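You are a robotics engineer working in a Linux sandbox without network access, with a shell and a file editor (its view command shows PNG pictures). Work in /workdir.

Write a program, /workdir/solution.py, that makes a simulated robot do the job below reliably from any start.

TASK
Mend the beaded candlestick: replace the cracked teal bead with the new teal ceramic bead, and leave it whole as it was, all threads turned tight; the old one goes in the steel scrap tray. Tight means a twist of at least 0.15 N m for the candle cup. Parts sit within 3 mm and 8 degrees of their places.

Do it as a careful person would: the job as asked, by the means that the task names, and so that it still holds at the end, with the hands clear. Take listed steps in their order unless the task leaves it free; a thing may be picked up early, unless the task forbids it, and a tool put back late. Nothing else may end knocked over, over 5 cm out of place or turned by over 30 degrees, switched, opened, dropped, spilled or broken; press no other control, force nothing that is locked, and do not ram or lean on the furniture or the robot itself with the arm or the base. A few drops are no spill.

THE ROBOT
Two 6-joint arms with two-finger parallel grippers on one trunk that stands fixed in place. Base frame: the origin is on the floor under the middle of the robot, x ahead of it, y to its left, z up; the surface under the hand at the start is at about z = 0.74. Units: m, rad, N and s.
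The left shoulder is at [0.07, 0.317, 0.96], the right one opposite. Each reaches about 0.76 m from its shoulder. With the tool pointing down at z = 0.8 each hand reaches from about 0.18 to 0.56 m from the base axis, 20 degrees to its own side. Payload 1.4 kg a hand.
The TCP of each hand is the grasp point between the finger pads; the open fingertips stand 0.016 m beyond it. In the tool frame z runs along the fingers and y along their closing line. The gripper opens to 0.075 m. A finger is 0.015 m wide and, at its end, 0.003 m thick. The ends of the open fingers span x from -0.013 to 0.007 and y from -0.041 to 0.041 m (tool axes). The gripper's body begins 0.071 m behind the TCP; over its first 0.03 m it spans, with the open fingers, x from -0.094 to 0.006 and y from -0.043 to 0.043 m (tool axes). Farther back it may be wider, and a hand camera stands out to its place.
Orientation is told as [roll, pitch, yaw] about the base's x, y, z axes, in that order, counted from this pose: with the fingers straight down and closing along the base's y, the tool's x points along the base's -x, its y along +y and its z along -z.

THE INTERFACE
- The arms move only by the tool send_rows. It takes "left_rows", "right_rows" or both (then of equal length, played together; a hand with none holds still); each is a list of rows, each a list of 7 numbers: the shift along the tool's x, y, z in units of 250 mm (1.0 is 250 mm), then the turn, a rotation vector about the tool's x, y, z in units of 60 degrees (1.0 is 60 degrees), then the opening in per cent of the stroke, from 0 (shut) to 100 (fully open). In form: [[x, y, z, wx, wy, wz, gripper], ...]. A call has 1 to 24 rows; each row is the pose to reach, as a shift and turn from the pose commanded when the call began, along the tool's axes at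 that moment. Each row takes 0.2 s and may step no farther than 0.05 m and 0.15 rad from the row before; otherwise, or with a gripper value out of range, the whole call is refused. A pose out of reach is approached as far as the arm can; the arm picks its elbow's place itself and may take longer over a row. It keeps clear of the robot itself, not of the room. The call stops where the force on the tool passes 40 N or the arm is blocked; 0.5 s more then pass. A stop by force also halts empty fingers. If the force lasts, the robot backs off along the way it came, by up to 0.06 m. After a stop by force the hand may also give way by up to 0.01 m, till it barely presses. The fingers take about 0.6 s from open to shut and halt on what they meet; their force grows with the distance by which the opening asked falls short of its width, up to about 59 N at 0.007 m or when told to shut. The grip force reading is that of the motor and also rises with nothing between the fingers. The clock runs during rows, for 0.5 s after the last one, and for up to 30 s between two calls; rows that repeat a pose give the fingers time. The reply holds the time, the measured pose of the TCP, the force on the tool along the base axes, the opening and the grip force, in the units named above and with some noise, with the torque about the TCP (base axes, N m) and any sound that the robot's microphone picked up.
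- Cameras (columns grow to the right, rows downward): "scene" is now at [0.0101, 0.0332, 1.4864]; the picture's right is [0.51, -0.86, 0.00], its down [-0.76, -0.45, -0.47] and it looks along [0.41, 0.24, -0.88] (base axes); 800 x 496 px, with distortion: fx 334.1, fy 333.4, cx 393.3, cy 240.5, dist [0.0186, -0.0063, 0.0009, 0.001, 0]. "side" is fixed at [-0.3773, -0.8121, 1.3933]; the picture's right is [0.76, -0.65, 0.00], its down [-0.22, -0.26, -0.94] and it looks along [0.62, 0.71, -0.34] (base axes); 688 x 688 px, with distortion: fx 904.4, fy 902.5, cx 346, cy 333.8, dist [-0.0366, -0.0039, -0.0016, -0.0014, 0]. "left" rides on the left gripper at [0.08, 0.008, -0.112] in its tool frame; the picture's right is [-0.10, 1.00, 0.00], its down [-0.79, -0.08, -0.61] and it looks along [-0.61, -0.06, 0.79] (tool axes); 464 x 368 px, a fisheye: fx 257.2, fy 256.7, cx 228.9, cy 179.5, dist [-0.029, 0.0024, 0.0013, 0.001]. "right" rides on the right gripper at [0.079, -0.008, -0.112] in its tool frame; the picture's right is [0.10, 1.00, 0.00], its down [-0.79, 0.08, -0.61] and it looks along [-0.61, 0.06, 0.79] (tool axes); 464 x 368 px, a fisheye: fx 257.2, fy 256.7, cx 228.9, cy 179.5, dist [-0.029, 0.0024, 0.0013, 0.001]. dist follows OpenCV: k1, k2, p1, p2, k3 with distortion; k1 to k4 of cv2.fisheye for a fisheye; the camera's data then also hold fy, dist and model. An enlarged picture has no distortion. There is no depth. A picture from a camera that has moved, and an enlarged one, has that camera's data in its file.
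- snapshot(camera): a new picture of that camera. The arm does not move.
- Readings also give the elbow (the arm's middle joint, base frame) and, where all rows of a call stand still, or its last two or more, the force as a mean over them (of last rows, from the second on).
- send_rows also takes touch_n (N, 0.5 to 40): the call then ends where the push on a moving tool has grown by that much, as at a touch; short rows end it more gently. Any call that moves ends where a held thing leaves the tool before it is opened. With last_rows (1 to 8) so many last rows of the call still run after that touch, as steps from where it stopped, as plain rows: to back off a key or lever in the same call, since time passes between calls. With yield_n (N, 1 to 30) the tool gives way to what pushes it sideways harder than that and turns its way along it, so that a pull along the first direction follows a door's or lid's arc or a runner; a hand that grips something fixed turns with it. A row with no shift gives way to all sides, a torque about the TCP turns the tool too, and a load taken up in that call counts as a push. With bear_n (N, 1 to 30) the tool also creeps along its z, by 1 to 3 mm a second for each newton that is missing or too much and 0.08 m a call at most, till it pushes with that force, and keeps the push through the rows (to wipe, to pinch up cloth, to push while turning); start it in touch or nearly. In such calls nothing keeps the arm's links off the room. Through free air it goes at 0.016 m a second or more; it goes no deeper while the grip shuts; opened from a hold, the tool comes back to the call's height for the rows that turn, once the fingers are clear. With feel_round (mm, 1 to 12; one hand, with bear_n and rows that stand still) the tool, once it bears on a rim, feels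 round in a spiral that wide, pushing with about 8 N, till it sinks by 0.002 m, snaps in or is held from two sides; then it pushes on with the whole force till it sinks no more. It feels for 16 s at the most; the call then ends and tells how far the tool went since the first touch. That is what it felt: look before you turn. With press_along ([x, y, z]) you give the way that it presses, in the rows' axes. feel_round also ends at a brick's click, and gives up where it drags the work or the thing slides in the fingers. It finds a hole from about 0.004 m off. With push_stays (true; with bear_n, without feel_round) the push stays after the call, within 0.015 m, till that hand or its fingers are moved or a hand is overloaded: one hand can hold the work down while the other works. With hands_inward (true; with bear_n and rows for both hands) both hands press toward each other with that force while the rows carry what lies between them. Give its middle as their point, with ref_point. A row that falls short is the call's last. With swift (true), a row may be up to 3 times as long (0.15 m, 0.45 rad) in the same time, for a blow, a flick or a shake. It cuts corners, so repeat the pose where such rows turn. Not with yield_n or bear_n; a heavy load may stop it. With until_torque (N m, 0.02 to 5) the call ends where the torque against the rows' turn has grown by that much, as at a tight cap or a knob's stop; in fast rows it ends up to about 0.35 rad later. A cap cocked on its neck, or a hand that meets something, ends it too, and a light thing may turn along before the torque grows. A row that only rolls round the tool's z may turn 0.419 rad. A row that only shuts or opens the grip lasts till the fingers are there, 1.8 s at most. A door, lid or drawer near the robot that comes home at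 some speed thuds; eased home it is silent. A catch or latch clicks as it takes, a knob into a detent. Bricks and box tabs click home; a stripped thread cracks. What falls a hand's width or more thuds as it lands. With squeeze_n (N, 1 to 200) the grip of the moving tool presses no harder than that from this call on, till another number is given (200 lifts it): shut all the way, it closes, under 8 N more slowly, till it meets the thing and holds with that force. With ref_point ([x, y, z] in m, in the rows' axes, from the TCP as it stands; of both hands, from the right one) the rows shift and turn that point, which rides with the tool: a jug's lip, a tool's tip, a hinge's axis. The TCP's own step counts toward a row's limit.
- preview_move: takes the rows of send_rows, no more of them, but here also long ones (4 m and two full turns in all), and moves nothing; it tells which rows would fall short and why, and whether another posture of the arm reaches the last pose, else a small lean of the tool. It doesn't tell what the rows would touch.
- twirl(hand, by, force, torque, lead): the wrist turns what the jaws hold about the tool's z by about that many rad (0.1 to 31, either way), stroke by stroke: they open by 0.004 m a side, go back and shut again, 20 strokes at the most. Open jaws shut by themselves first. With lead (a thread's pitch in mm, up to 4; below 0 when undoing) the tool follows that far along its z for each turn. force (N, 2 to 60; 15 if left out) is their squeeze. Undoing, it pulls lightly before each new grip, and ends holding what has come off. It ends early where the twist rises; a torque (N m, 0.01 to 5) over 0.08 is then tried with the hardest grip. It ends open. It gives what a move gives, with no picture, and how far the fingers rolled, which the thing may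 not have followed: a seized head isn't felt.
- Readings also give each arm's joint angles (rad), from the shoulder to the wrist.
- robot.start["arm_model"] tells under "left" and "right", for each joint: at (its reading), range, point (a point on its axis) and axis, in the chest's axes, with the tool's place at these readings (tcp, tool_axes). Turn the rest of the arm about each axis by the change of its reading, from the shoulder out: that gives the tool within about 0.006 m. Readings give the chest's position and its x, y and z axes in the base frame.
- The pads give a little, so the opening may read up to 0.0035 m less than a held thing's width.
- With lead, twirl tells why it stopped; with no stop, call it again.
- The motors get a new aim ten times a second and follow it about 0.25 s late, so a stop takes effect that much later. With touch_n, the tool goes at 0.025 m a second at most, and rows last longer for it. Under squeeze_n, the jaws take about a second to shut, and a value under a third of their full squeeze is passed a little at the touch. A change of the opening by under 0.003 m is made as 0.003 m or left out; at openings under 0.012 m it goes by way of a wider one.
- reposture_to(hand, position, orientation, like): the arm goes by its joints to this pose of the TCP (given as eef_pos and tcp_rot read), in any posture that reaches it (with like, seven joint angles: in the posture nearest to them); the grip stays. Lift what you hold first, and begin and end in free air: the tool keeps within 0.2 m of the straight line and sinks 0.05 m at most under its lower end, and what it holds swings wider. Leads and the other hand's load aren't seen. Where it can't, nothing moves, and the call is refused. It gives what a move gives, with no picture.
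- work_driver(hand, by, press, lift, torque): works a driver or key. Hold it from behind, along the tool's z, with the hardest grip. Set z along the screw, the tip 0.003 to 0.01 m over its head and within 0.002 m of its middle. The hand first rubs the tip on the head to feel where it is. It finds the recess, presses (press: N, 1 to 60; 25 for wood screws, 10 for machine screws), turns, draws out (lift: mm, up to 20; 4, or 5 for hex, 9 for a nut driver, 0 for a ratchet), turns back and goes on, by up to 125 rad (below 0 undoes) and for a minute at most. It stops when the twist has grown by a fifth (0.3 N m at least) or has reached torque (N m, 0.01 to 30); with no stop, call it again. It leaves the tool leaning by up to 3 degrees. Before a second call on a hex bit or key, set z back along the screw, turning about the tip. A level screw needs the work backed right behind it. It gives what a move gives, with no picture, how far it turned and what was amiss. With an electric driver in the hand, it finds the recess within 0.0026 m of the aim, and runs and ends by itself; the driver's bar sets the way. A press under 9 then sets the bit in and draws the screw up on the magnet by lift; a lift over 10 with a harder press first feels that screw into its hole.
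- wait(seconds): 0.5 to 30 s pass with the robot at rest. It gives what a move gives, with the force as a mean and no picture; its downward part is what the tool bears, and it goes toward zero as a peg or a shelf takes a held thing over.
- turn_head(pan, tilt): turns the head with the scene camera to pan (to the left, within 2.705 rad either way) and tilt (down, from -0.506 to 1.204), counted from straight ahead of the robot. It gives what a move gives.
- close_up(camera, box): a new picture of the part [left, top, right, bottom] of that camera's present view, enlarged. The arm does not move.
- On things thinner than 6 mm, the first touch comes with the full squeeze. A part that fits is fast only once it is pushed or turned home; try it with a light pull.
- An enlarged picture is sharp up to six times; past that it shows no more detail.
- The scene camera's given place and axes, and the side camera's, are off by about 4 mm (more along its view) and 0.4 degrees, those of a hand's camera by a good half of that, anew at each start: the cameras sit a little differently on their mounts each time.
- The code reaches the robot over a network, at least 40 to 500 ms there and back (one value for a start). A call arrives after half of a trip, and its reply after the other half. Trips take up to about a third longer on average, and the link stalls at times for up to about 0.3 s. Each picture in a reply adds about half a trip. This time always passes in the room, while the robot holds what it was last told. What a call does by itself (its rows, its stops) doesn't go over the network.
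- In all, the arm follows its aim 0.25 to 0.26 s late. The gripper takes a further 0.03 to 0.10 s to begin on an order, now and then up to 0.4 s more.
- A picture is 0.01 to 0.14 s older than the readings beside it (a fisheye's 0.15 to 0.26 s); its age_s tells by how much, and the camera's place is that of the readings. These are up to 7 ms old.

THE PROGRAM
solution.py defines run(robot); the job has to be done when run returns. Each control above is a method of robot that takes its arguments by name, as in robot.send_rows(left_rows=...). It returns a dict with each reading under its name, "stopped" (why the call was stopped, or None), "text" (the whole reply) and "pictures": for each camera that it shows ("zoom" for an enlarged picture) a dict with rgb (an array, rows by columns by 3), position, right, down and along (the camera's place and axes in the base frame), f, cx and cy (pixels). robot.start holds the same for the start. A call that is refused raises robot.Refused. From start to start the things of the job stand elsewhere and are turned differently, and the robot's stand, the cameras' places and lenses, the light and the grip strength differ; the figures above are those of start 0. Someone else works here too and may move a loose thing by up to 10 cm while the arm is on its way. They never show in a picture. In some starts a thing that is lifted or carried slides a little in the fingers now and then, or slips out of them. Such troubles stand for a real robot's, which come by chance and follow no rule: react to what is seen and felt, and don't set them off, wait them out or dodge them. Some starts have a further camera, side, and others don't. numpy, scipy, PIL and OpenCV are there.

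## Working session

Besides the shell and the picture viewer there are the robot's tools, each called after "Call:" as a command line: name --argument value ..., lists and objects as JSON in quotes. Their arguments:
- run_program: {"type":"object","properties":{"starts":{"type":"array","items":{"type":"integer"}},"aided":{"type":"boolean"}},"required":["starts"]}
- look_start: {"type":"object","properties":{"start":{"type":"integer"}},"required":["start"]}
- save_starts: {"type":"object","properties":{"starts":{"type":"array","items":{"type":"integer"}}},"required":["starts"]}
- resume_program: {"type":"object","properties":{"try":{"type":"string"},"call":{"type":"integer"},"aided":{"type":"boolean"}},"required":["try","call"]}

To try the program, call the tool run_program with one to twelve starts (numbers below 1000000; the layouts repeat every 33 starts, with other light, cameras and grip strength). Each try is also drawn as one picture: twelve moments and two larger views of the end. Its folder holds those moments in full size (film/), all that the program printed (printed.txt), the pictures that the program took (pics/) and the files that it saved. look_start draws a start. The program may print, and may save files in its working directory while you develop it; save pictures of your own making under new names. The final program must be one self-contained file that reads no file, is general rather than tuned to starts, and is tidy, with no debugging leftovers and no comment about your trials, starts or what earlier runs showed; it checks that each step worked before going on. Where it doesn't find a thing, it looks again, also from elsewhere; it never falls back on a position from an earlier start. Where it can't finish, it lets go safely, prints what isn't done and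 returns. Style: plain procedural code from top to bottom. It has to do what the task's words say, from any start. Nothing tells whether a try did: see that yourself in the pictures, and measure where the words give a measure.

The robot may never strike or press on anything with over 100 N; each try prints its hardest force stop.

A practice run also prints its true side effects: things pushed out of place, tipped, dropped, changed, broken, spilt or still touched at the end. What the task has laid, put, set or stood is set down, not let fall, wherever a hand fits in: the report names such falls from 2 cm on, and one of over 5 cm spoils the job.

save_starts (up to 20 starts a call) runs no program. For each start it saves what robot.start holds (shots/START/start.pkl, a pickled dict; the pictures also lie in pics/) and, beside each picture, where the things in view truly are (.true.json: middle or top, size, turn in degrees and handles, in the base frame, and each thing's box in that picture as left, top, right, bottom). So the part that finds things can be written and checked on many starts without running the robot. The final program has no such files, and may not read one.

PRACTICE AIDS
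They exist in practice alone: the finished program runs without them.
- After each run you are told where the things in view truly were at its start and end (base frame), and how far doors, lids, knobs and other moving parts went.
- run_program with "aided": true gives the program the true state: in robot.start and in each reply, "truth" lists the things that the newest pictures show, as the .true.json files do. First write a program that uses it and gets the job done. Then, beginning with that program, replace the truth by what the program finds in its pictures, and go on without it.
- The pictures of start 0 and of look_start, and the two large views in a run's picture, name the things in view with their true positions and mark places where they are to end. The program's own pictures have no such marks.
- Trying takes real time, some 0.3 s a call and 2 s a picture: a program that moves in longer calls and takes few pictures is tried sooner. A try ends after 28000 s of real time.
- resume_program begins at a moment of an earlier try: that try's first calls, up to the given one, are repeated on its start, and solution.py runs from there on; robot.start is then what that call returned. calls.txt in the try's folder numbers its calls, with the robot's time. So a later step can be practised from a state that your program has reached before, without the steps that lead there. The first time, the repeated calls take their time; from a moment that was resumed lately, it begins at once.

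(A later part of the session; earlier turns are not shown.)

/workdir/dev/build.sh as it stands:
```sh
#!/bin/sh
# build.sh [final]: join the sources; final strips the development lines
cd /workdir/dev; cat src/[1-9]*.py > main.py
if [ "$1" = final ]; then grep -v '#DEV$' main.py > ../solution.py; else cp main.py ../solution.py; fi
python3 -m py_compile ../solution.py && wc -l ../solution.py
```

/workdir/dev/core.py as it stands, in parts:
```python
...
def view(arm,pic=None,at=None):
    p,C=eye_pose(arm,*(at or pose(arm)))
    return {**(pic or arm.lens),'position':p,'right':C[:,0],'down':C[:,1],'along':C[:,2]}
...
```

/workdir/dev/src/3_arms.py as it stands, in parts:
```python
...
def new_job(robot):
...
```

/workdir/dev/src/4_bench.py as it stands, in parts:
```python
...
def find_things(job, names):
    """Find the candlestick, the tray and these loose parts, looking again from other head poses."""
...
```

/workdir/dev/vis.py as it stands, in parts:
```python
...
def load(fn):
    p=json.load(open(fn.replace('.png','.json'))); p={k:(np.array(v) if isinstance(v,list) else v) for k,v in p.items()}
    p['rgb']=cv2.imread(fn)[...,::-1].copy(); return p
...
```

```bash
cd /workdir; cat dev/src/3_arms.py dev/src/4_bench.py
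```

```text
# ---------------------------------------------------------------- the arms

def new_job(robot):
    job = SimpleNamespace(robot=robot, now=dict(robot.start), arms=[], table=0.74, stack=list(BROKEN),
                          stick=None, tray=None, loose={}, mishaps=0, moved_at=0.0)
    chest = np.array(robot.start["chest position"])
    for name in ("left", "right"):
        model, pic = robot.start["arm_model"][name], robot.start["pictures"][name]
        arm = SimpleNamespace(
            job=job, name=name, zero=np.array(model["at"])[JOINTS], limits=np.array(model["range"])[JOINTS],
            points=np.array(model["point"])[JOINTS] + chest, joint_axes=np.array(model["axis"])[JOINTS],
            tcp=np.array(model["tcp"]) + chest, axes=Rotation.from_matrix(np.array(model["tool_axes"]).T).as_matrix(),
            lens={key: pic[key] for key in ("f", "fy", "cx", "cy", "dist", "model", "rgb")},
            offsets=np.zeros(6), mount=np.zeros(6), sightings=[], tips=None, gap=STROKE, held=None, grasp=None)
        _, tcp, axes = read_pose(arm)
        arm.eye = axes.T @ (pic["position"] - tcp)
        arm.eye_axes = Rotation.from_matrix(axes.T @ camera_axes(pic).T).as_matrix()
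        job.arms.append(arm)
    return job


def call(job, control, **arguments):
    reply = getattr(job.robot, control)(**arguments)
    job.now.update(reply)
    dbg.called(job, control, reply)  #DEV
    return reply


def reading(arm, what):
    return np.array(arm.job.now[f"{arm.name}_{what}"])


def read_pose(arm):
    axes = Rotation.from_euler("xyz", reading(arm, "tcp_rot")).as_matrix() @ FINGERS_DOWN
    return reading(arm, "joint angles")[JOINTS], reading(arm, "eef_pos"), axes


def chain(arm, angles):
    """The tool's place and axes at these joint angles, then the joints' places and axes."""
    spin, shift, points, axes = np.eye(3), np.zeros(3), np.zeros((6, 3)), np.zeros((6, 3))
    for i in range(6):
        points[i], axes[i] = spin @ arm.points[i] + shift, spin @ arm.joint_axes[i]
        joint = turn(arm.joint_axes[i] * (angles[i] - arm.zero[i]))
        shift, spin = shift + spin @ (arm.points[i] - joint @ arm.points[i]), spin @ joint
    return spin @ arm.tcp + shift, spin @ arm.axes, points, axes


def solve(arm, tcp, axes, angles):
    """Joint angles for a tool pose, or None."""
    angles = np.array(angles, float)
    for _ in range(30):
        place, tool, points, joint_axes = chain(arm, angles)
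        miss = np.r_[tcp - place, 0.2 * cv2.Rodrigues(axes @ tool.T)[0][:, 0]]
        if miss @ miss < 1e-10:
            return angles
        slopes = np.vstack([np.cross(joint_axes, place - points).T, 0.2 * joint_axes.T])
        step = np.linalg.solve(slopes.T @ slopes + 1e-5 * np.eye(6), slopes.T @ miss)
        angles += step * min(1, 0.4 / np.abs(step).max())
    return None


def polar(arm, point):
    """Bearing and distance of a point from the arm's own upright axis."""
    x, y = (np.asarray(point)[..., :2] - arm.points[0, :2]).T
    return np.arctan2(y, x), np.hypot(x, y)


def reaches(arm, tcp, axes):
    bearing = polar(arm, tcp)[0]
    angles = solve(arm, tcp, axes, [-bearing, 0.6, 1.6, 0.9, 1.57, yaw_and_lean(axes)[0] - bearing])
    return angles is not None and angles[2] > 0.5 and (
        np.abs(angles - arm.offsets - arm.limits.mean(1)) < np.ptp(arm.limits, axis=1) / 2 - 0.05).all()


def true_pose(arm, angles, tcp, axes, offsets):
    """A pose as read, corrected for the offsets of the joints."""
    read, true = chain(arm, angles), chain(arm, angles + offsets)
    return tcp + true[0] - read[0], true[1] @ read[1].T @ axes


def pose(arm):
    return true_pose(arm, *read_pose(arm), arm.offsets)


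def eye_pose(arm, tcp, axes, mount):
    return tcp + axes @ (arm.eye + mount[:3]), axes @ turn(mount[3:]) @ arm.eye_axes


def play(arm, path, gaps=None, **options):
    """Run through true poses, one to a row. Returns whether the call was stopped early."""
    gaps = gaps or [arm.gap] * len(path)
    for first in range(0, len(path), 24):
        angles, rows = read_pose(arm)[0] + arm.offsets, []
        for tcp, axes in [pose(arm)] + path[first:first + 24]:
            solved = solve(arm, tcp, axes, angles)
            angles = angles if solved is None else solved
            rows.append(true_pose(arm, angles, tcp, axes, -arm.offsets))
        start, tool = rows[0]
        rows = [[*(tool.T @ (tcp - start) / 0.25), *(turn_of(tool.T @ axes) / (np.pi / 3)), 100 * gap / STROKE]
                for (tcp, axes), gap in zip(rows[1:], gaps[first:])]
        reply = call(arm.job, "send_rows", **{f"{arm.name}_rows": np.round(rows, 6).tolist()}, **options)
        arm.gap, arm.job.moved_at = gaps[first + len(rows) - 1], reply["t"]
        dbg.moved(arm, pose(arm), path[first + len(rows) - 1], reply, options)  #DEV
        if arm.held and reading(arm, "finger_gap") < 0.3 * PARTS[arm.held].width:
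            raise Mishap(f"the {arm.held} part is not in the fingers")
        if reply["stopped"]:
            return True
    return False


def line(start, end, step=0.03, spin=0.12):
    """Poses along the straight way between two poses, without the first."""
    shift, twist = end[0] - start[0], turn_of(end[1] @ start[1].T)
    count = int(max(1, np.ceil(np.linalg.norm(shift) / step), np.ceil(np.linalg.norm(twist) / spin)))
    return [(start[0] + shift * k / count, turn(twist * k / count) @ start[1]) for k in range(1, count + 1)]


def move(arm, tcp, axes=None, step=0.03):
    now = pose(arm)
    if play(arm, line(now, (tcp, now[1] if axes is None else axes), step)):
        raise Mishap("the hand was stopped on its way")


def settle(arm, tcp, axes, within=0.0012):
    """Move to a pose, and once more if the soft joints have left the hand short of it."""
    move(arm, tcp, axes, 0.02)
    if np.linalg.norm(pose(arm)[0] - tcp) > within:
        move(arm, tcp, axes)


def shut(arm, name, place, squeeze):
    """Grip the upright part that stands at this place, and check that it is between the fingers."""
    play(arm, [pose(arm)], [0.0], squeeze_n=squeeze)
    for _ in range(3):
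        if reading(arm, "finger_force") < 0.5 * squeeze:
            play(arm, [pose(arm)] * 2)
    if abs(reading(arm, "finger_gap") + 0.0013 - PARTS[name].width) > 0.005:
        release(arm, PARTS[name].width + 0.02)
        raise Mishap(f"the fingers missed the {name} part")
    tcp, axes = pose(arm)
    arm.held, arm.grasp = name, (axes.T @ (place - tcp), axes.T)


def release(arm, gap):
    arm.held = None
    play(arm, [pose(arm)] * 2, [min(gap, STROKE)] * 2)


def grip_point(place, tip, axes):
    """Where the TCP goes for the fingertips to take an upright part at the height tip."""
    return place + UP * (tip + 0.004 + 0.006 * np.linalg.norm(axes[:2, 2])) - axes[:, 2] * (FINGERTIP - 0.004)


def way_up(arm, tcp):
    """The corners of the way from a working place up to cruising height, within the arm's reach."""
    top = arm.job.table + CRUISE
    bearing, distance = polar(arm, tcp)
    inward = np.array([np.cos(bearing), np.sin(bearing), 0]) * max(0, distance - WORK_RADIUS - 0.012)
    return [np.r_[tcp[:2], max(tcp[2], min(tcp[2] + 0.06, top))], np.r_[(tcp - inward)[:2], max(tcp[2], top)]]


def travel(arm, tcp, axes, gap=None):
    """Go up, swing round the arm's own axis, and come down to a pose."""
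    start, tool = pose(arm)
    ups, downs = way_up(arm, start), way_up(arm, tcp)[::-1]
    ends = np.array([[*polar(arm, p), p[2], *yaw_and_lean(a)] for p, a in ((ups[-1], tool), (downs[0], axes))])
    corners = [(p, tool) for p in [start] + ups]
    count = int(np.ceil(np.abs((ends[1] - ends[0]) / [0.085, 0.035, 0.035, 0.11, 0.08]).max())) + 1
    for bearing, distance, z, yaw, lean in np.linspace(*ends, count):
        place = arm.points[0, :2] + distance * np.array([np.cos(bearing), np.sin(bearing)])
        corners.append((np.r_[place, z], facing(yaw, lean)))
    corners += [(p, axes) for p in downs + [tcp]]
    path, last = [], corners[0]
    for corner in corners[1:]:
        if np.linalg.norm(corner[0] - last[0]) > 0.002 or np.abs(corner[1] - last[1]).max() > 0.01:
            path, last = path + line(last, corner, 0.045, 0.14), corner
    path.append((tcp, axes))
    gaps = [arm.gap if gap is None or p[2] < ups[-1][2] - 0.002 and k < 8 else gap for k, (p, _) in enumerate(path)]
    if play(arm, path, gaps[:-1] + [arm.gap if gap is None else gap]):
        raise Mishap("the hand was stopped on its way")


def tuck(arm):
    """Take the arm out to its own side, clear of the bench and of the head's view."""
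    place = arm.points[0, :2] + [0.09, 0.23 * np.sign(arm.points[0, 1])]
    tcp = np.r_[place, arm.job.table + 0.26]
    if np.linalg.norm(pose(arm)[0] - tcp) > 0.03:
        travel(arm, tcp, facing(0.0))


def take_turn(arm):
    for other in arm.job.arms:
        if other is not arm:
            tuck(other)


# ---------------------------------------------------------------- looking from the hand

def hand_view(arm, pic):
    """A picture of the hand's camera, with the camera's true place."""
    tcp, axes = pose(arm)
    eye, eye_axes = eye_pose(arm, tcp, axes, arm.mount)
    return {**pic, "position": eye, "right": eye_axes[:, 0], "down": eye_axes[:, 1], "along": eye_axes[:, 2],
            "hand": (tcp, axes, reading(arm, "finger_gap"))}


def zoom(job, camera, view, points, least):
    """An enlarged picture of these points. It waits for the arm to be still, as pictures come late."""
    time.sleep(max(0, job.moved_at + 0.45 - job.now["t"]))
    size = np.array(view["rgb"].shape[1::-1])
    pixels = project(view, points)
    low, high = pixels.min(0), pixels.max(0)
    side = int(np.clip((high - low).max() + 12, least, 300))
    left, top = np.clip((low + high - side) / 2, 0, size - side).astype(int).tolist()
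    return dict(call(job, "close_up", camera=camera, box=[left, top, left + side, top + side])["pictures"]["zoom"])


def hand_zoom(arm, points, margin):
    points = np.concatenate([points + margin * np.r_[way, 0] for way in CIRCLE[::24]])
    return hand_view(arm, zoom(arm.job, arm.name, hand_view(arm, arm.lens), points, 78))


def find_fingertips(arm):
    """See where the hand's camera truly sits, from the fingertips in its picture."""
    tcp, axes = pose(arm)
    shape = finger_shape(reading(arm, "finger_gap"))
    pic = hand_zoom(arm, extent(shape, tcp, axes), 0.008)
    del pic["hand"]
    tips = fit(pic, shape, tcp, axes, reach=0.01, tilt=0.003, spin=0.003)
    dbg.log('tips', np.round(axes.T @ (tips.place - tcp) * 1000, 1), '%.2f' % tips.score)  #DEV
    if tips.score > 0.55:
        arm.tips = camera_axes(pic) @ (tips.place - pic["position"])
        calibrate(arm)


def calibrate(arm):
    """Find the joints' offsets and the camera's mounting that best explain what the camera has seen."""
    def errors(x):
        offsets, mount, mark = x[:6], x[6:12], x[12:]
        misses = [offsets / np.radians([0.2, 0.4, 0.4, 2, 2, 2]), mount / ([0.003] * 3 + [0.004] * 3),
                  (mark - start[12:]) / [0.05, 0.05, 0.005]]
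        if arm.tips is not None:
            eye, eye_axes = eye_pose(arm, np.zeros(3), np.eye(3), mount)
            misses.append((eye + eye_axes @ arm.tips) / 0.0003)
        for read, point, upright in arm.sightings:
            eye, eye_axes = eye_pose(arm, *true_pose(arm, *read, offsets), mount)
            misses += [(eye + eye_axes @ point - mark - 0.12 * UP) / 0.0006, (eye_axes @ upright)[:2] / 0.002]
        return np.concatenate(misses)

    x = start = np.r_[arm.offsets, arm.mount, arm.job.stick[:2], arm.job.table]
    for _ in range(3):
        misses = errors(x)
        slopes = np.stack([(errors(x + 1e-5 * way) - misses) / 1e-5 for way in np.eye(len(x))], 1)
        x = x - np.linalg.lstsq(slopes, misses, rcond=None)[0]
    arm.offsets, arm.mount = x[:6], x[6:12]
    dbg.log('calib', np.round(np.degrees(x[:6]), 2), np.round(x[6:9] * 1000, 1), np.round(np.degrees(x[9:12]), 2), np.round(x[12:] * 1000, 1), 'rms %.2f' % errors(x).std())  #DEV
    return x[12:], errors(x).std()


def see_stick(arm, pic, reach=0.008, hiders=()):
    """The candlestick's place, from its foot and rod. A cup that is not at its seat only hides things."""
    job = arm.job
    shape = stick_shape([name for name in job.stack if name != "cup"])
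    shape["hiders"] += list(hiders)
    found = fit(pic, shape, job.stick, reach=reach)
    dbg.log('   stick', np.round(found.place * 1000, 1), '%.2f' % found.score)  #DEV
    if found.score < 0.35:
        raise Mishap("the candlestick is not where it was")
    job.stick = found.place
    return found.place


def look_at_whole_stick(arm):
    """Find the candlestick with its cup on, even from a hand whose tilt is not yet known."""
    job = arm.job
    shape = stick_shape(job.stack, with_beads=True)
    pic = hand_zoom(arm, extent(shape, job.stick), 0.02)
    found = fit(pic, shape, job.stick, reach=0.03, tilt=0.06, spread=14)
    found = fit(pic, shape, found.place, found.axes, reach=0.005, tilt=0.06, spread=8)
    dbg.log('whole', np.round(found.place * 1000, 1), np.round(np.degrees(found.axes[:2, 2]), 2), '%.2f' % found.score)  #DEV
    if found.score < 0.45:
        raise Mishap("the candlestick is not where it was")
    return pic, found


def see_held(arm, pic):
    """Where the held part is now; it may have slid in the fingers."""
    tcp, axes = pose(arm)
    found = fit(pic, part_shape(arm.held), tcp + axes @ arm.grasp[0], axes @ arm.grasp[1], reach=0.008, tilt=0.08)
    dbg.log('   held', arm.held, np.round(axes.T @ (found.place - tcp) * 1000, 1), 'was', np.round(arm.grasp[0] * 1000, 1), 'tilt', np.round(np.degrees(found.axes[:2, 2]), 1))  #DEV
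    if not is_part(pic, arm.held, found):
        raise Mishap(f"the {arm.held} part does not sit right in the fingers")
    arm.grasp = (axes.T @ (found.place - tcp), axes.T @ found.axes)
    return found


def held_extent(arm):
    tcp, axes = pose(arm)
    return extent(part_shape(arm.held), tcp + axes @ arm.grasp[0], axes @ arm.grasp[1])


# ---------------------------------------------------------------- the bench, from the head

def disc(radius):
    return cv2.getStructuringElement(cv2.MORPH_ELLIPSE, (2 * int(radius / CELL) + 1,) * 2)


def depth_inside(mask):
    return cv2.distanceTransform(mask.astype(np.uint8), cv2.DIST_L2, 5) * CELL


def survey(job, pan=0.0):
    """With both arms out of the way, picture the bench from above and mark its bare wood."""
    for arm in job.arms:
        tuck(arm)
    job.moved_at = call(job, "turn_head", pan=pan, tilt=1.0)["t"]
    time.sleep(0.5)
    pic = dict(call(job, "snapshot", camera="scene")["pictures"]["scene"])
    top = sample(pic["rgb"], project(pic, np.dstack([GRID, np.full(GRID.shape[:2], job.table)])))
    top = cv2.GaussianBlur(top, (0, 0), 1.0)
    blue, green, light = tints(top)
    core = (np.abs(GRID - [0.42, 0]) < [0.15, 0.4]).all(2) & (light > 300) & (blue < -0.2)
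    wood = ((blue - np.median(blue[core]) < 0.19) & (np.abs(green - np.median(green[core]) - 0.02) < 0.16)
            & (light > 0.55 * np.median(light[core])))
    _, labels, stats, _ = cv2.connectedComponentsWithStats(cv2.erode(wood.astype(np.uint8), disc(0.008)))
    bench = cv2.dilate((labels == 1 + stats[1:, cv2.CC_STAT_AREA].argmax()).astype(np.uint8), disc(0.008))
    beyond = depth_inside(depth_inside(bench == 0) < 0.075) < 0.075
    tall = beyond & (cv2.blur(light, (15, 15)) > 0.55 * np.median(light[core]))
    job.view = SimpleNamespace(pic=pic, top=top, wood=wood, bench=~beyond, room=depth_inside(~beyond),
                               tall=np.c_[GRID[::6, ::6][tall[::6, ::6]],
                                          1.7 * depth_inside(beyond)[::6, ::6][tall[::6, ::6]]])
    dbg.surveyed(job)  #DEV


def blobs(job, mask, height):
    """Places on the bench of the blobs in a mask, if they are things with their middle at that height."""
    _, _, stats, middles = cv2.connectedComponentsWithStats(mask.astype(np.uint8))
    eye = job.view.pic["position"]
    places = []
    for area, (column, row) in zip(stats[1:, cv2.CC_STAT_AREA], middles[1:]):
        seen = GRID[int(round(row)), int(round(column))]
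        place = np.r_[seen + (eye[:2] - seen) * height / (eye[2] - job.table), job.table]
        if area >= 6 and room_at(job, place) > 0.005:
            places.append(place)
    return places


def room_at(job, place):
    """Distance from a place to the bench's edge or to the large things that stand on it."""
    row, column = np.round((place[:2] - GRID[0, 0]) / CELL).astype(int)
    return job.view.room[row, column] if 0 <= row < GRID.shape[0] and 0 <= column < GRID.shape[1] else 0.0


def head_zoom(job, shape, place):
    points = np.concatenate([extent(shape, place + 0.02 * np.r_[way, 0]) for way in CIRCLE[::24]])
    return zoom(job, "scene", job.view.pic, points, 100)


def spot_stick(job):
    """Look for the candlestick wherever its blue or its red bead may be."""
    shape, guesses = stick_shape(job.stack, with_beads=True), []
    for name in {"blue", "red"} & set(job.stack):
        height = seat(job.stack[:job.stack.index(name)]) + PARTS[name].height / 2
        guesses += blobs(job, has_colour(job.view.top, name), height)
    rough = [fit(job.view.pic, shape, guess, reach=0.02, rise=0.002, spread=2) for guess in guesses]
    for guess in sorted(rough, key=lambda found: -found.score)[:3]:
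        found = fit(head_zoom(job, shape, guess.place), shape, guess.place, reach=0.02, rise=0.003, tilt=0.01)
        dbg.log('spot stick', np.round(found.place * 1000, 1), '%.2f %.2f' % (guess.score, found.score), len(rough))  #DEV
        if found.score > 0.42:
            job.stick = np.r_[found.place[:2], job.table]
            return True
    return False


def spot_part(job, name):
    """Look for a loose part among the blobs of its colour, the nearest to its last place first."""
    part, view = PARTS[name], job.view
    mask = has_colour(view.top, part.colour) & (~view.wood if part.colour == "white" else True)
    mask = cv2.morphologyEx(mask.astype(np.uint8), cv2.MORPH_CLOSE, disc(0.006))
    guesses = [place for place in blobs(job, mask, part.height / 2)
               if all(apart(place, other) > 0.02 for key, other in job.loose.items() if key != name)
               and apart(place, job.tray[0]) > 0.06]
    for guess in sorted(guesses, key=lambda place: apart(place, job.loose.get(name, job.stick)))[:8]:
        pic = head_zoom(job, part_shape(name), guess)
        found = fit(pic, part_shape(name), guess, reach=0.015, rise=0.003, spread=4)
        dbg.log('spot', name, np.round(found.place * 1000, 1), len(guesses))  #DEV
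        if is_part(pic, name, found) and not behind_stick(job, found.place):
            job.loose[name] = np.r_[found.place[:2], job.table]
            return True
    return False


def behind_stick(job, place):
    """Whether the head's line of sight to a place passes through the candlestick's rod."""
    ray = job.view.pic["position"] - place
    return apart(place + ray * np.linspace(0, 0.17, 20)[:, None] / ray[2], job.stick).min() < 0.018


def spot_tray(job):
    """The tray is a grey rectangle with wood all round it."""
    blue, green, _ = tints(job.view.top)
    grey = (~job.view.wood & (np.abs(green) < 0.25) & (np.abs(blue) < 0.3)).astype(np.float32)
    cells = np.dstack(np.mgrid[-44:45, -44:45]) * CELL
    best, wood = (0.0,), job.view.wood.astype(np.float32)
    for yaw in np.arange(0, np.pi, np.pi / 18):
        outside = (np.abs(cells @ turn(UP * yaw)[:2, :2]) - [0.066, 0.056]).max(2)
        inner, ring = (outside < 0).astype(np.float32), (np.abs(outside - 0.014) < 0.008).astype(np.float32)
        match = cv2.filter2D(grey, -1, inner / inner.sum()) * cv2.filter2D(wood, -1, ring / ring.sum()) * job.view.bench
        best = max(best, (match.max(), yaw, match.argmax()))
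    if best[0] < 0.5:
        return False
    seen, eye = GRID.reshape(-1, 2)[best[2]], job.view.pic["position"]
    job.tray = (np.r_[seen + (eye[:2] - seen) * 0.012 / (eye[2] - job.table), job.table], turn(UP * best[1]))
    dbg.log('spot tray', np.round(job.tray[0] * 1000, 1), np.round(np.degrees(best[1])), '%.2f' % best[0])  #DEV
    return True


def find_things(job, names):
    """Find the candlestick, the tray and these loose parts, looking again from other head poses."""
    for pan in (0.0, 0.35, -0.35):
        survey(job, pan)
        if spot_stick(job) and spot_tray(job) and all([spot_part(job, name) for name in names]):
            return
    raise Stuck("the candlestick, the tray or a loose part is nowhere to be seen")


# ---------------------------------------------------------------- finding room

def obstacles(job, without=()):
    """What the hand has to keep clear of, as upright columns: x, y, radius and height."""
    columns = [(0.135, y, 0.025, 0.155) for y in np.arange(-0.4, 0.41, 0.02)]
    columns += [(x, y, 0.01, height) for x, y, height in job.view.tall if height < 0.3]
    columns += [(*place[:2], PARTS[name].radius, PARTS[name].height)
                for name, place in job.loose.items() if name not in without]
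    if "stick" not in without:
        columns += [(*job.stick[:2], 0.05, FOOT_TOP), (*job.stick[:2], 0.024, max(seat(job.stack), ROD_TOP))]
    if "tray" not in without:
        columns += [(*(job.tray[0] + job.tray[1] @ [x, y, 0])[:2], 0.026, 0.02)
                    for x in (-0.043, -0.015, 0.015, 0.043) for y in (-0.033, 0, 0.033)]
    return np.array(columns)


def clearance(job, columns, tcp, axes, gap):
    """The least distance between the columns and the hand, taken as balls: x, y, z and radius in mm."""
    y = gap / 2 / MM
    half = np.array([(0, y + 2, 10, 6), (-8, y, -6, 13), (-22, y, -35, 22), (-65, y, -58, 20),
                     (-12, 28, -80, 24), (-72, 28, -80, 24)])
    balls = np.r_[half, half * [1, -1, 1, 1], [(-44, 0, -130, 42), (-44, 0, -190, 55), (35, 0, -130, 22),
                                               (88, 0, -122, 34)]] * MM
    middles = balls[:, :3] @ axes.T + tcp
    heights = middles[:, 2] - job.table
    beside = np.maximum(apart(middles[:, None], columns) - columns[:, 2], 0)
    above = np.maximum(heights[:, None] - columns[:, 3], 0)
    return min((np.hypot(beside, above) - balls[:, 3:]).min(), (heights - balls[:, 3])[-1])


def best_grip(arm, places, tip, gap, without, leans=(0.0,)):
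    """The tool axes that take an upright part at each of these places with most room, or None."""
    columns, best = obstacles(arm.job, without), (-np.inf, None)
    for lean in leans:
        for twist in (0, 0.4, -0.4, 0.8, -0.8, 1.2, -1.2, 1.55, -1.55):
            axes, cost = facing(polar(arm, places[0])[0] + twist, lean), 0.003 * abs(twist) + 0.04 * lean
            if 0.025 - cost < best[0]:
                continue
            points = []
            for place in places:
                tcp = grip_point(place, tip, axes)
                above, top = way_up(arm, tcp)
                points += [tcp, (tcp + above) / 2, above, (above + top) / 2, top]
            room = min(0.025, *[clearance(arm.job, columns, p, axes, gap) for p in points])
            if room > 0.006 and room - cost > best[0] and all(reaches(arm, p, axes) for p in points[::2] + points[-1:]):
                best = (room - cost, axes)
    return best[1]


def free_places(job, radius, cost, without):
    """Places on the bench with room for a round thing, the cheapest first."""
    places = np.dstack([GRID, np.full(GRID.shape[:2], job.table)])[::6, ::6][job.view.room[::6, ::6] > radius + 0.025]
    columns = obstacles(job, without)
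    places = places[(apart(places[:, None], columns) - columns[:, 2]).min(1) > radius + 0.03]
    costs = cost(places)
    return places[np.argsort(costs)][:min(120, np.isfinite(costs).sum())]
```

```bash
cd /workdir; cat dev/src/5_steps.py
```

```text
# ---------------------------------------------------------------- picking and placing

LEANS = (0.0, 0.15, 0.3, 0.45, 0.6)


def open_gap(name):
    return min(PARTS[name].width + 0.018, STROKE)


def pick_up(arm, name, axes):
    """Take an upright part from the table, homing in on it with the hand's camera."""
    job, part, shape = arm.job, PARTS[name], part_shape(name)
    dbg.log('== pick', name, np.round(job.loose[name] * 1000), np.round(yaw_and_lean(axes), 2))  #DEV
    take_turn(arm)
    place = job.loose[name]
    travel(arm, grip_point(place, part.tip, axes) + UP * 0.06, axes, open_gap(name))
    if arm.tips is None:
        find_fingertips(arm)
    for reach, height in ((0.025, 0.012), (0.006, 0.0)):
        pic = hand_zoom(arm, extent(shape, place), reach)
        found = fit(pic, shape, place, reach=reach, rise=0.002 if arm.sightings else 0.008, tilt=0.03)
        dbg.log('   at', np.round(found.place * 1000, 1), np.round(np.degrees(found.axes[:2, 2]), 1))  #DEV
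        if not is_part(pic, name, found):
            raise Mishap(f"the {name} part is not where it was")
        place = found.place
        goal = grip_point(place, part.tip, axes) + UP * height
        if apart(goal, pose(arm)[0]) > 0.004:
            move(arm, np.r_[goal[:2], pose(arm)[0][2]], axes)
        settle(arm, goal, axes, 0.004 if height else 0.0015)
    shut(arm, name, place, 20 if name == "old" else 30)
    del job.loose[name]


def set_down(arm, place, axes):
    """Stand the held part on a place, lowering it until it bears there."""
    job, name = arm.job, arm.held
    dbg.log('== set', name, np.round(place * 1000), np.round(yaw_and_lean(axes), 2))  #DEV
    travel(arm, grip_point(place, PARTS[name].tip, axes) + UP * 0.06, axes)
    found = see_held(arm, hand_zoom(arm, held_extent(arm), 0.008))
    middle = found.place + found.axes[:, 2] * PARTS[name].height / 2
    goal = pose(arm)[0] + place - np.r_[middle[:2], held_extent(arm)[:, 2].min()]
    move(arm, goal + UP * 0.008, axes)
    move(arm, goal - UP * 0.002, axes, 0.004)
    job.loose[name] = place
    release(arm, PARTS[name].width + 0.012)
    move(arm, goal + UP * 0.05, axes, 0.015)


def park(arm):
    """Stand the held part on a free place near the candlestick, where the same hand can take it again."""
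    job, name = arm.job, arm.held

    def cost(places):
        distance, from_stick = polar(arm, places)[1], apart(places, job.stick)
        crowding = sum(np.maximum(0, 0.1 - apart(places, other)) for other in job.loose.values())
        awkward = np.maximum(0, distance - WORK_RADIUS) + np.maximum(0, 0.3 - distance)
        return np.where((from_stick > 0.11) & (distance < 0.47), from_stick + 3 * crowding + 2 * awkward, np.inf)

    for place in free_places(job, PARTS[name].radius, cost, ()):
        axes = best_grip(arm, [place], PARTS[name].tip, open_gap(name), ())
        if axes is not None:
            return set_down(arm, place, axes)
    raise Stuck(f"there is no room to set the {name} part down")


def hand_over(giver, taker, lean, taker_leans):
    """Stand the held part where the other arm can take it."""
    job, name = giver.job, giver.held

    def cost(places):
        distances = np.array([polar(arm, places)[1] for arm in (giver, taker)])
        return np.where(apart(places, job.stick) > 0.1, np.maximum(distances, 0.38).sum(0) + distances.max(0), np.inf)

    for place in free_places(job, PARTS[name].radius, cost, ()):
        axes = best_grip(giver, [place], PARTS[name].tip, open_gap(name), (), (lean,))
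        if axes is not None and best_grip(taker, [place], PARTS[name].tip, open_gap(name), (), taker_leans) is not None:
            return set_down(giver, place, axes)
    raise Stuck(f"there is no place where both hands reach the {name} part")


def pick_up_somehow(job, name, arms):
    """Take a loose part with the first of these arms that can, leaning the hand if need be."""
    for arm in arms:
        axes = best_grip(arm, [job.loose[name]], PARTS[name].tip, open_gap(name), (name,), LEANS)
        if axes is not None:
            pick_up(arm, name, axes)
            return arm, yaw_and_lean(axes)[1]
    raise Stuck(f"no hand reaches the {name} part")


def tray_place(arm):
    """A place in the tray and tool axes with which this arm gets the old bead there, or None."""
    middle, tray_axes = arm.job.tray
    toward = tray_axes.T @ np.r_[arm.points[0, :2] - middle[:2], 0]
    for room in ([0, 0, 0], [0.02, 0.012, 0]):
        place = middle + tray_axes @ np.clip(toward, np.negative(room), room) + UP * 0.004
        axes = best_grip(arm, [place], PARTS["old"].tip, open_gap("old"), ("tray", "old"), LEANS[:3])
        if axes is not None:
            return place, axes
    return None


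def put_in_tray(arm):
    """Set the held bead down in the tray, or where the other arm can take it there."""
    job = arm.job
    if tray_place(arm) is None:
        other, = [a for a in job.arms if a is not arm]
        return hand_over(arm, other, round(yaw_and_lean(pose(arm)[1])[1], 1), LEANS)
    place, axes = tray_place(arm)
    travel(arm, way_up(arm, grip_point(place, PARTS["old"].tip, axes))[1], axes)
    pic = hand_zoom(arm, extent(tray_shape(), *job.tray), 0.02)
    found = fit(pic, tray_shape(), *job.tray, reach=0.025, rise=0.004, tilt=0.02, spin=0.1, spread=10)
    dbg.log('   tray', np.round(found.place * 1000, 1), '%.2f' % found.score)  #DEV
    if found.score < 0.35:
        raise Mishap("the tray is not where it was")
    set_down(arm, place + np.r_[(found.place - job.tray[0])[:2], 0], axes)
    del job.loose["old"]


def discard(job):
    """Take the old bead from the table to the tray, with the arm nearest to the tray if it can."""
    arm, _ = pick_up_somehow(job, "old", sorted(job.arms, key=lambda a: polar(a, job.tray[0])[1]))
    put_in_tray(arm)


# ---------------------------------------------------------------- the whole candlestick

def cup_grip(arm, places):
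    job = arm.job
    axes = best_grip(arm, places, seat(job.stack[:-1]) + PARTS["cup"].tip, open_gap("cup"), ("stick",), LEANS)
    if axes is None:
        raise Stuck("the hand does not reach the candlestick")
    return axes


def shift_stick(arm, goal):
    """Carry the whole candlestick by its cup, just clear of the table."""
    job = arm.job
    dbg.log('== shift stick', np.round(job.stick * 1000), np.round(goal * 1000))  #DEV
    take_turn(arm)
    axes, cup_base = cup_grip(arm, [job.stick, goal]), seat(job.stack[:-1])
    tip = cup_base + PARTS["cup"].tip + 0.001
    travel(arm, grip_point(job.stick, tip, axes) + UP * 0.04, axes, STROKE)
    if arm.tips is None:
        find_fingertips(arm)
    for height in (0.012, 0.0):
        found = look_at_whole_stick(arm)[1]
        cup = found.place + found.axes[:, 2] * cup_base
        job.stick = cup - UP * cup_base
        settle(arm, grip_point(job.stick, tip, axes) + UP * height, axes, 0.004 if height else 0.0015)
    shut(arm, "cup", cup, 45)
    start, shift = pose(arm)[0], np.r_[(goal - job.stick)[:2], 0]
    try:
        move(arm, start + UP * 0.012, axes, 0.004)
        move(arm, start + shift + UP * 0.009, axes, 0.01)
        move(arm, start + shift - UP * 0.001, axes, 0.003)
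    finally:
        job.stick = job.stick + np.r_[(pose(arm)[0] - start)[:2], 0]
        release(arm, STROKE)
    move(arm, start + shift + UP * 0.04, axes, 0.015)
    found = look_at_whole_stick(arm)[1]
    job.stick = found.place + (found.axes[:, 2] - UP) * cup_base


def bring_near(arm):
    """Bring the candlestick to where the upright hand can work over it."""
    job = arm.job

    def cost(places):
        distance = polar(arm, places)[1]
        crowding = sum(np.maximum(0, 0.13 - apart(places, other)) for other in job.loose.values())
        return np.where((distance < WORK_RADIUS - 0.015) & (distance > 0.27), apart(places, job.stick) + crowding, np.inf)

    columns = obstacles(job, ("stick",))
    for place in free_places(job, 0.05, cost, ("stick",)):
        way = np.linspace(job.stick, place, 12)[2:]
        if (apart(way[:, None], columns) - columns[:, 2]).min() > 0.06:
            return shift_stick(arm, place)
    raise Stuck("there is no room for the candlestick within reach")


def learn_arm(arm):
    """Calibrate the arm on the candlestick, seen with the wrist rolled three ways."""
    job = arm.job
    take_turn(arm)
    arm.sightings = []
    for twist in (0.0, 1.1, -1.1):
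        travel(arm, job.stick + UP * 0.215, facing(polar(arm, job.stick)[0] + twist), STROKE)
        if arm.tips is None:
            find_fingertips(arm)
        pic, found = look_at_whole_stick(arm)
        point = found.place + 0.12 * found.axes[:, 2] - pic["position"]
        arm.sightings.append((read_pose(arm), camera_axes(pic) @ point, camera_axes(pic) @ found.axes[:, 2]))
        job.stick, misfit = calibrate(arm)
    if arm.tips is None or misfit > 2:
        arm.offsets, arm.sightings, arm.tips = np.zeros(6), [], None
        raise Mishap("the views of the candlestick do not agree")
    job.table = job.stick[2]


# ---------------------------------------------------------------- on the rod

def over_rod(arm, twist=0.0):
    """Tool axes for work on the rod."""
    return facing(polar(arm, arm.job.stick)[0] + twist)


def see_top_part(arm, name, height, reach=0.008):
    """Look at the candlestick and at the part whose base is at about this height on its rod."""
    job = arm.job
    stick = extent(stick_shape([]), job.stick)
    pic = hand_zoom(arm, np.r_[stick, extent(part_shape(name), job.stick + UP * height)], reach)
    foot = see_stick(arm, pic, reach, raised(PARTS[name].solids, height))
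    found = fit(pic, part_shape(name), foot + UP * height, reach=0.005, tilt=0.01)
    dbg.log('   top', name, np.round((found.place - foot) * 1000, 2), 'expected %.1f' % (height * 1000))  #DEV
    return found.place if is_part(pic, name, found) and apart(found.place, foot) < 0.004 else None


def see_cup(arm, height, reach=0.008):
    """The cup's place on the rod, and its height over the foot's base."""
    place = see_top_part(arm, "cup", height, reach)
    if place is None:
        raise Mishap("the cup is not on the rod")
    return place, place[2] - arm.job.stick[2]


def twist_to(arm, tcp, twist, rise=0.0, step=0.145, **options):
    """Roll the hand about the upright through tcp. Returns whether it was stopped early."""
    start, end = yaw_and_lean(pose(arm)[1])[0], polar(arm, tcp)[0] + twist
    count = int(np.clip(np.ceil(abs(end - start) / step), 1, 24))
    end = start + np.clip(end - start, -count * step, count * step)
    return play(arm, [(tcp + UP * rise * k / count, facing(start + (end - start) * k / count))
                      for k in range(1, count + 1)], **options)


def regrip_cup(arm, twist, height, squeeze):
    """Let the cup go, roll the wrist back and take it anew. Returns the cup's height on the rod."""
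    job, tip = arm.job, PARTS["cup"].tip
    if arm.held:
        release(arm, open_gap("cup"))
        clear = grip_point(job.stick + UP * height, tip + 0.005, FINGERS_DOWN)
        move(arm, clear)
        twist_to(arm, clear, twist, step=0.3, swift=True)
    else:
        take_turn(arm)
        travel(arm, job.stick + UP * CRUISE, over_rod(arm, twist), STROKE)
        place, height = see_cup(arm, height, 0.025)
        move(arm, grip_point(place, tip + 0.005, FINGERS_DOWN), over_rod(arm, twist), 0.015)
    place, height = see_cup(arm, height)
    move(arm, grip_point(place, tip, FINGERS_DOWN), over_rod(arm, twist))
    shut(arm, "cup", place, squeeze)
    return height


def unscrew_cup(arm):
    """Undo the cup stroke by stroke until it lifts off. The first stroke presses the foot onto the table."""
    job, lead = arm.job, PITCH * HALF_TWIST / np.pi
    heights = [seat(job.stack[:-1])]
    for stroke in range(24):
        loose = stroke > 0 and heights[-1] > heights[1] + 0.0002
        heights.append(regrip_cup(arm, -HALF_TWIST, heights[-1], 50))
        tcp, loose = pose(arm)[0], heights[-1] > heights[1] + 0.0002 or heights[-1] > THREAD_START - 0.003
        dbg.log('unscrew', stroke, '%.2f' % (heights[-1] * 1000), loose)  #DEV
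        stopped = twist_to(arm, tcp, HALF_TWIST, lead, **({"until_torque": 0.08} if loose else {"bear_n": 15}))
        stalled = loose and heights[-1] < heights[-2] + 0.2 * lead
        if stopped or stalled or heights[-1] + lead > THREAD_START - 0.0006:
            move(arm, tcp + UP * 0.009, step=0.003)
            if see_cup(arm, heights[-1] + 0.004)[1] > heights[-1] + 0.003:
                return
            move(arm, tcp + UP * lead, step=0.003)
    raise Stuck("the cup does not come off")


def grip_on_rod(arm, name):
    """Take the top bead of the stack, low ones so high up that the rod stays clear of the palm."""
    job, axes = arm.job, over_rod(arm)
    height = seat(job.stack[:-1])
    tip = max(PARTS[name].tip, ROD_TOP - PALM - FINGERTIP - height + 0.001)
    take_turn(arm)
    travel(arm, job.stick + UP * 0.19, axes, open_gap(name))
    for reach, above in ((0.025, 0.012), (0.006, 0.0)):
        place = see_top_part(arm, name, height, reach)
        if place is None:
            raise Mishap(f"the {name} part is not on the rod")
        place[2] = job.stick[2] + height
        move(arm, np.r_[place[:2], pose(arm)[0][2]], axes) if apart(place, pose(arm)[0]) > 0.004 else None
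        settle(arm, grip_point(place, tip, axes) + UP * above, axes, 0.004 if above else 0.0015)
    shut(arm, name, place, 20 if name == "old" else 30)


def take_off(arm):
    """Take the top part off the rod and put it by."""
    job, name = arm.job, arm.job.stack[-1]
    dbg.log('== take off', name)  #DEV
    if name == "cup":
        unscrew_cup(arm)
    else:
        grip_on_rod(arm, name)
    job.stack.pop()
    move(arm, np.r_[pose(arm)[0][:2], job.table + CRUISE - 0.005], step=0.012)
    if name == "old":
        put_in_tray(arm)
    else:
        park(arm)


def see_over_rod(arm):
    """How far the held part's base is from the top of the rod."""
    job = arm.job
    pic = hand_zoom(arm, np.r_[extent(stick_shape([]), job.stick), held_extent(arm)], 0.012)
    found = see_held(arm, pic)
    grown = [s + [0.003, 0] for s in PARTS[arm.held].solids]
    foot = see_stick(arm, pic, 0.015, raised(grown, found.place[2] - job.stick[2]))
    dbg.log('   over', np.round((found.place - foot - UP * ROD_TOP) * 1000, 1))  #DEV
    return found.place - foot - UP * ROD_TOP


def onto_rod(arm, axes, depth):
    """Line the held part up over the rod and lower it by so much onto it."""
    job = arm.job
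    travel(arm, job.stick + UP * (ROD_TOP + 0.014) - axes @ arm.grasp[0], axes)
    for nudge in (0.0, 0.0, 0.0015, -0.0015):
        aim = axes[:, 0] * nudge + UP * 0.006
        for _ in range(4):
            miss = see_over_rod(arm) - aim
            if np.linalg.norm(miss[:2]) < 0.001 and abs(miss[2]) < 0.009:
                break
            move(arm, pose(arm)[0] - miss, axes)
            miss = np.zeros(3)
        hover = pose(arm)[0] - miss
        move(arm, hover - UP * (0.006 + depth), axes, 0.003)
        miss = see_over_rod(arm)
        if miss[2] < -0.003:
            return miss
        move(arm, hover + UP * 0.003, axes)
    raise Mishap(f"the {arm.held} part does not go onto the rod")


def fetch(arm, name):
    """Take a loose part with the hand upright, first having it brought nearer if that is needed."""
    job, part = arm.job, PARTS[name]
    other, = [a for a in job.arms if a is not arm]
    for _ in range(2):
        axes = best_grip(arm, [job.loose[name]], part.tip, open_gap(name), (name,))
        if axes is not None:
            return pick_up(arm, name, axes)
        carrier, lean = pick_up_somehow(job, name, (arm, other))
        hand_over(carrier, arm, lean, (0.0,))
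    raise Stuck(f"the upright hand does not reach the {name} part")


def put_on(arm, name):
    """Fetch a part and lower it down the rod to its seat; the cup stays in the hand, on its thread."""
    job = arm.job
    fetch(arm, name)
    dbg.log('== put on', name)  #DEV
    if name == "cup":
        onto_rod(arm, over_rod(arm, HALF_TWIST), ROD_TOP - THREAD_START + 0.001)
        job.stack.append(name)
        return
    axes, height = over_rod(arm), seat(job.stack)
    miss = onto_rod(arm, axes, 0.008)
    goal = pose(arm)[0] - miss + UP * (height - ROD_TOP)
    goal[2] = max(goal[2], job.stick[2] + ROD_TOP - PALM)
    move(arm, goal + UP * 0.004, axes, 0.012)
    move(arm, goal, axes, 0.004)
    release(arm, PARTS[name].width + 0.012)
    job.stack.append(name)
    move(arm, np.r_[goal[:2], job.table + 0.19], axes, 0.02)
    place = see_top_part(arm, name, height)
    if place is None or abs(place[2] - job.stick[2] - height) > 0.004:
        raise Stuck(f"the {name} part has not come to its seat")


def screw_tight(arm):
    """Run the cup down its thread, and tighten it while pressing the foot onto the table."""
    job, lead = arm.job, PITCH * HALF_TWIST / np.pi
    home, heights = seat(job.stack[:-1]), [THREAD_START]
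    for stroke in range(30):
        if stroke or not arm.held:
            heights.append(regrip_cup(arm, HALF_TWIST, heights[-1], 50))
        dbg.log('screw', stroke, '%.2f' % (heights[-1] * 1000))  #DEV
        if len(heights) > 5 and heights[-1] > heights[-5] - lead:
            raise Stuck("the cup does not run down its thread")
        tcp = pose(arm)[0]
        if heights[-1] > home + lead + 0.0007:
            twist_to(arm, tcp, -HALF_TWIST, -lead - 0.0005, until_torque=0.15)
        elif twist_to(arm, tcp, -HALF_TWIST, -lead, 0.1, until_torque=TIGHT, bear_n=18) and is_tight(arm, home):
            release(arm, open_gap("cup"))
            move(arm, job.stick + UP * CRUISE, step=0.015)
            return
    raise Stuck("the cup does not get tight")


def is_tight(arm, home):
    """With a new grip, a tight cup at its seat stops a slow turn almost at once."""
    height = regrip_cup(arm, 0.6, home, 50)
    start = yaw_and_lean(pose(arm)[1])[0]
    stopped = twist_to(arm, pose(arm)[0], -0.6, step=0.05, until_torque=TIGHT - 0.05, bear_n=18)
    dbg.log('tight?', '%.2f' % (height * 1000), stopped, 'turned %.2f' % (start - yaw_and_lean(pose(arm)[1])[0]))  #DEV
    return stopped and abs(height - home) < 0.0012


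# ---------------------------------------------------------------- the job

def recover(job):
    """After a mishap: empty the hands, and look afresh where everything is."""
    for arm in job.arms:
        name = arm.held
        if name:
            job.loose[name] = np.r_[pose(arm)[0][:2], job.table]
            raise Stuck("lost " + name)
    find_things(job, list(job.loose))


def attempt(job, step, *arguments):
    """Do a step. Returns whether it worked; after a mishap, things are made ready for another try."""
    try:
        step(*arguments)
        return True
    except Mishap as mishap:
        print(f"Trying again: {mishap}.")
        dbg.log('!! MISHAP', mishap)  #DEV
        job.mishaps += 1
        if job.mishaps > 12:
            raise Stuck(str(mishap))
        recover(job)
        return False


def mend(job):
    find_things(job, ["new"])
    arm = min(job.arms, key=lambda a: polar(a, job.stick)[1])
    home = job.stick
    while not arm.sightings:
        if polar(arm, job.stick)[1] > WORK_RADIUS:
            attempt(job, bring_near, arm)
        elif not attempt(job, learn_arm, arm):
            arm.sightings = []
    while "old" in job.stack:
        attempt(job, take_off, arm)
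    while "old" in job.loose:
        attempt(job, discard, job)
    while job.stack != MENDED:
        attempt(job, put_on, arm, MENDED[len(job.stack)])
    while not attempt(job, screw_tight, arm):
        pass
    while apart(job.stick, home) > 0.02:
        attempt(job, shift_stick, arm, np.r_[home[:2], job.table])
    survey(job)


def run(robot):
    job = new_job(robot)
    try:
        mend(job)
        print("Done.")
    except Stuck as trouble:
        print(f"Not done: {trouble}.")
        dbg.log('!! STUCK', trouble)  #DEV
        dbg.aftermath(job, globals())  #DEV
```

```bash
cd /workdir; cat > dev/x_survey.py <<'EOF'


def run(robot):
    job = new_job(robot)
    try:
        find_things(job, ["new"])
    except Stuck as e:
        print('STUCK', e)
    pickle = __import__('pickle')
    pickle.dump(dict(pic={k: v for k, v in job.view.pic.items() if isinstance(k, str)}, stick=job.stick, tray=job.tray, loose=job.loose, truth=robot.start.get('truth'), now=job.now.get('truth')), open('survey.pkl', 'wb'))
    T = {t['name']: t for t in robot.start['truth']}
    def d(p, n):
        return np.round((np.array(p)[:2] - np.array(T[n]['centre'])[:2]) * 1000) if p is not None and n in T else None
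    print('stick', d(job.stick, 'candlestick foot'), 'tray', d(job.tray[0] if job.tray else None, 'scrap tray'), 'new', d(job.loose.get('new'), 'new teal bead'))
EOF
python3 - <<'EOF'
import json
t=json.load(open('/workdir/shots/1/pics/000_scene.true.json'))
print(json.dumps(t)[:2500])
EOF
ls shots/1 shots/1/pics
```

```text
{"time_s": 0.0, "things": [{"name": "candlestick foot", "centre": [0.382, 0.231, 0.817], "size": [0.1, 0.1, 0.154], "yaw": -13.0, "tilt": 0, "foot_top_z": [0.74, 0.894], "box": [344, 243, 384, 278]}, {"name": "blue ceramic bead", "centre": [0.382, 0.231, 0.774], "size": [0.039, 0.039, 0.025], "yaw": -13.0, "tilt": 0, "foot_top_z": [0.762, 0.787], "box": [355, 249, 372, 262]}, {"name": "brass spacer", "centre": [0.382, 0.231, 0.793], "size": [0.026, 0.026, 0.012], "yaw": -13.0, "tilt": 0, "foot_top_z": [0.787, 0.799]}, {"name": "teal ceramic bead", "centre": [0.53, 0.34, 0.755], "size": [0.043, 0.043, 0.031], "yaw": -110.0, "tilt": 0, "foot_top_z": [0.74, 0.771], "box": [340, 194, 355, 210]}, {"name": "brass spacer", "centre": [0.382, 0.231, 0.836], "size": [0.026, 0.026, 0.012], "yaw": -13.0, "tilt": 0, "foot_top_z": [0.83, 0.842]}, {"name": "red melon bead", "centre": [0.382, 0.231, 0.853], "size": [0.035, 0.035, 0.023], "yaw": -13.0, "tilt": 0, "foot_top_z": [0.842, 0.865], "box": [352, 232, 369, 244]}, {"name": "white ceramic bead", "centre": [0.382, 0.231, 0.874], "size": [0.028, 0.028, 0.018], "yaw": -13.0, "tilt": 0, "foot_top_z": [0.865, 0.883], "box": [354, 232, 366, 237]}, {"name": "candle cup", "centre": [0.382, 0.231, 0.902], "size": [0.047, 0.045, 0.038], "yaw": -13.0, "tilt": 0, "foot_top_z": [0.883, 0.921], "box": [348, 213, 370, 235]}, {"name": "cracked teal bead", "centre": [0.382, 0.231, 0.814], "size": [0.043, 0.043, 0.031], "yaw":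 -13.0, "tilt": 0, "foot_top_z": [0.799, 0.83], "box": [352, 238, 371, 255]}, {"name": "w scrap tray", "top": [0.49, 0.0, 0.744], "size": [0.124, 0.104], "yaw": -90.0}, {"name": "steel scrap tray", "centre": [0.49, 0.0, 0.75], "size": [0.13, 0.11, 0.02], "yaw": -90.0, "tilt": 0, "foot_top_z": [0.74, 0.76], "box": [435, 224, 495, 274]}]}
shots/1:
pics
start.pkl

shots/1/pics:
000_left.json
000_left.png
000_left.true.json
000_right.json
000_right.png
000_right.true.json
000_scene.json
000_scene.png
000_scene.true.json
000_side.json
000_side.png
000_side.true.json
```

```bash
cd /workdir; sed -i "s/'scrap tray'/'steel scrap tray'/; s/'new teal bead'/'teal ceramic bead'/" dev/x_survey.py; sed -i "s/T = {t\['name'\]: t for t in robot.start\['truth'\]}/T = {t['name']: t for t in robot.start['truth'] + (job.now.get('truth') or [])}/" dev/x_survey.py; dev/build.sh; cat dev/x_survey.py >> solution.py
```

```text
1290 ../solution.py
```

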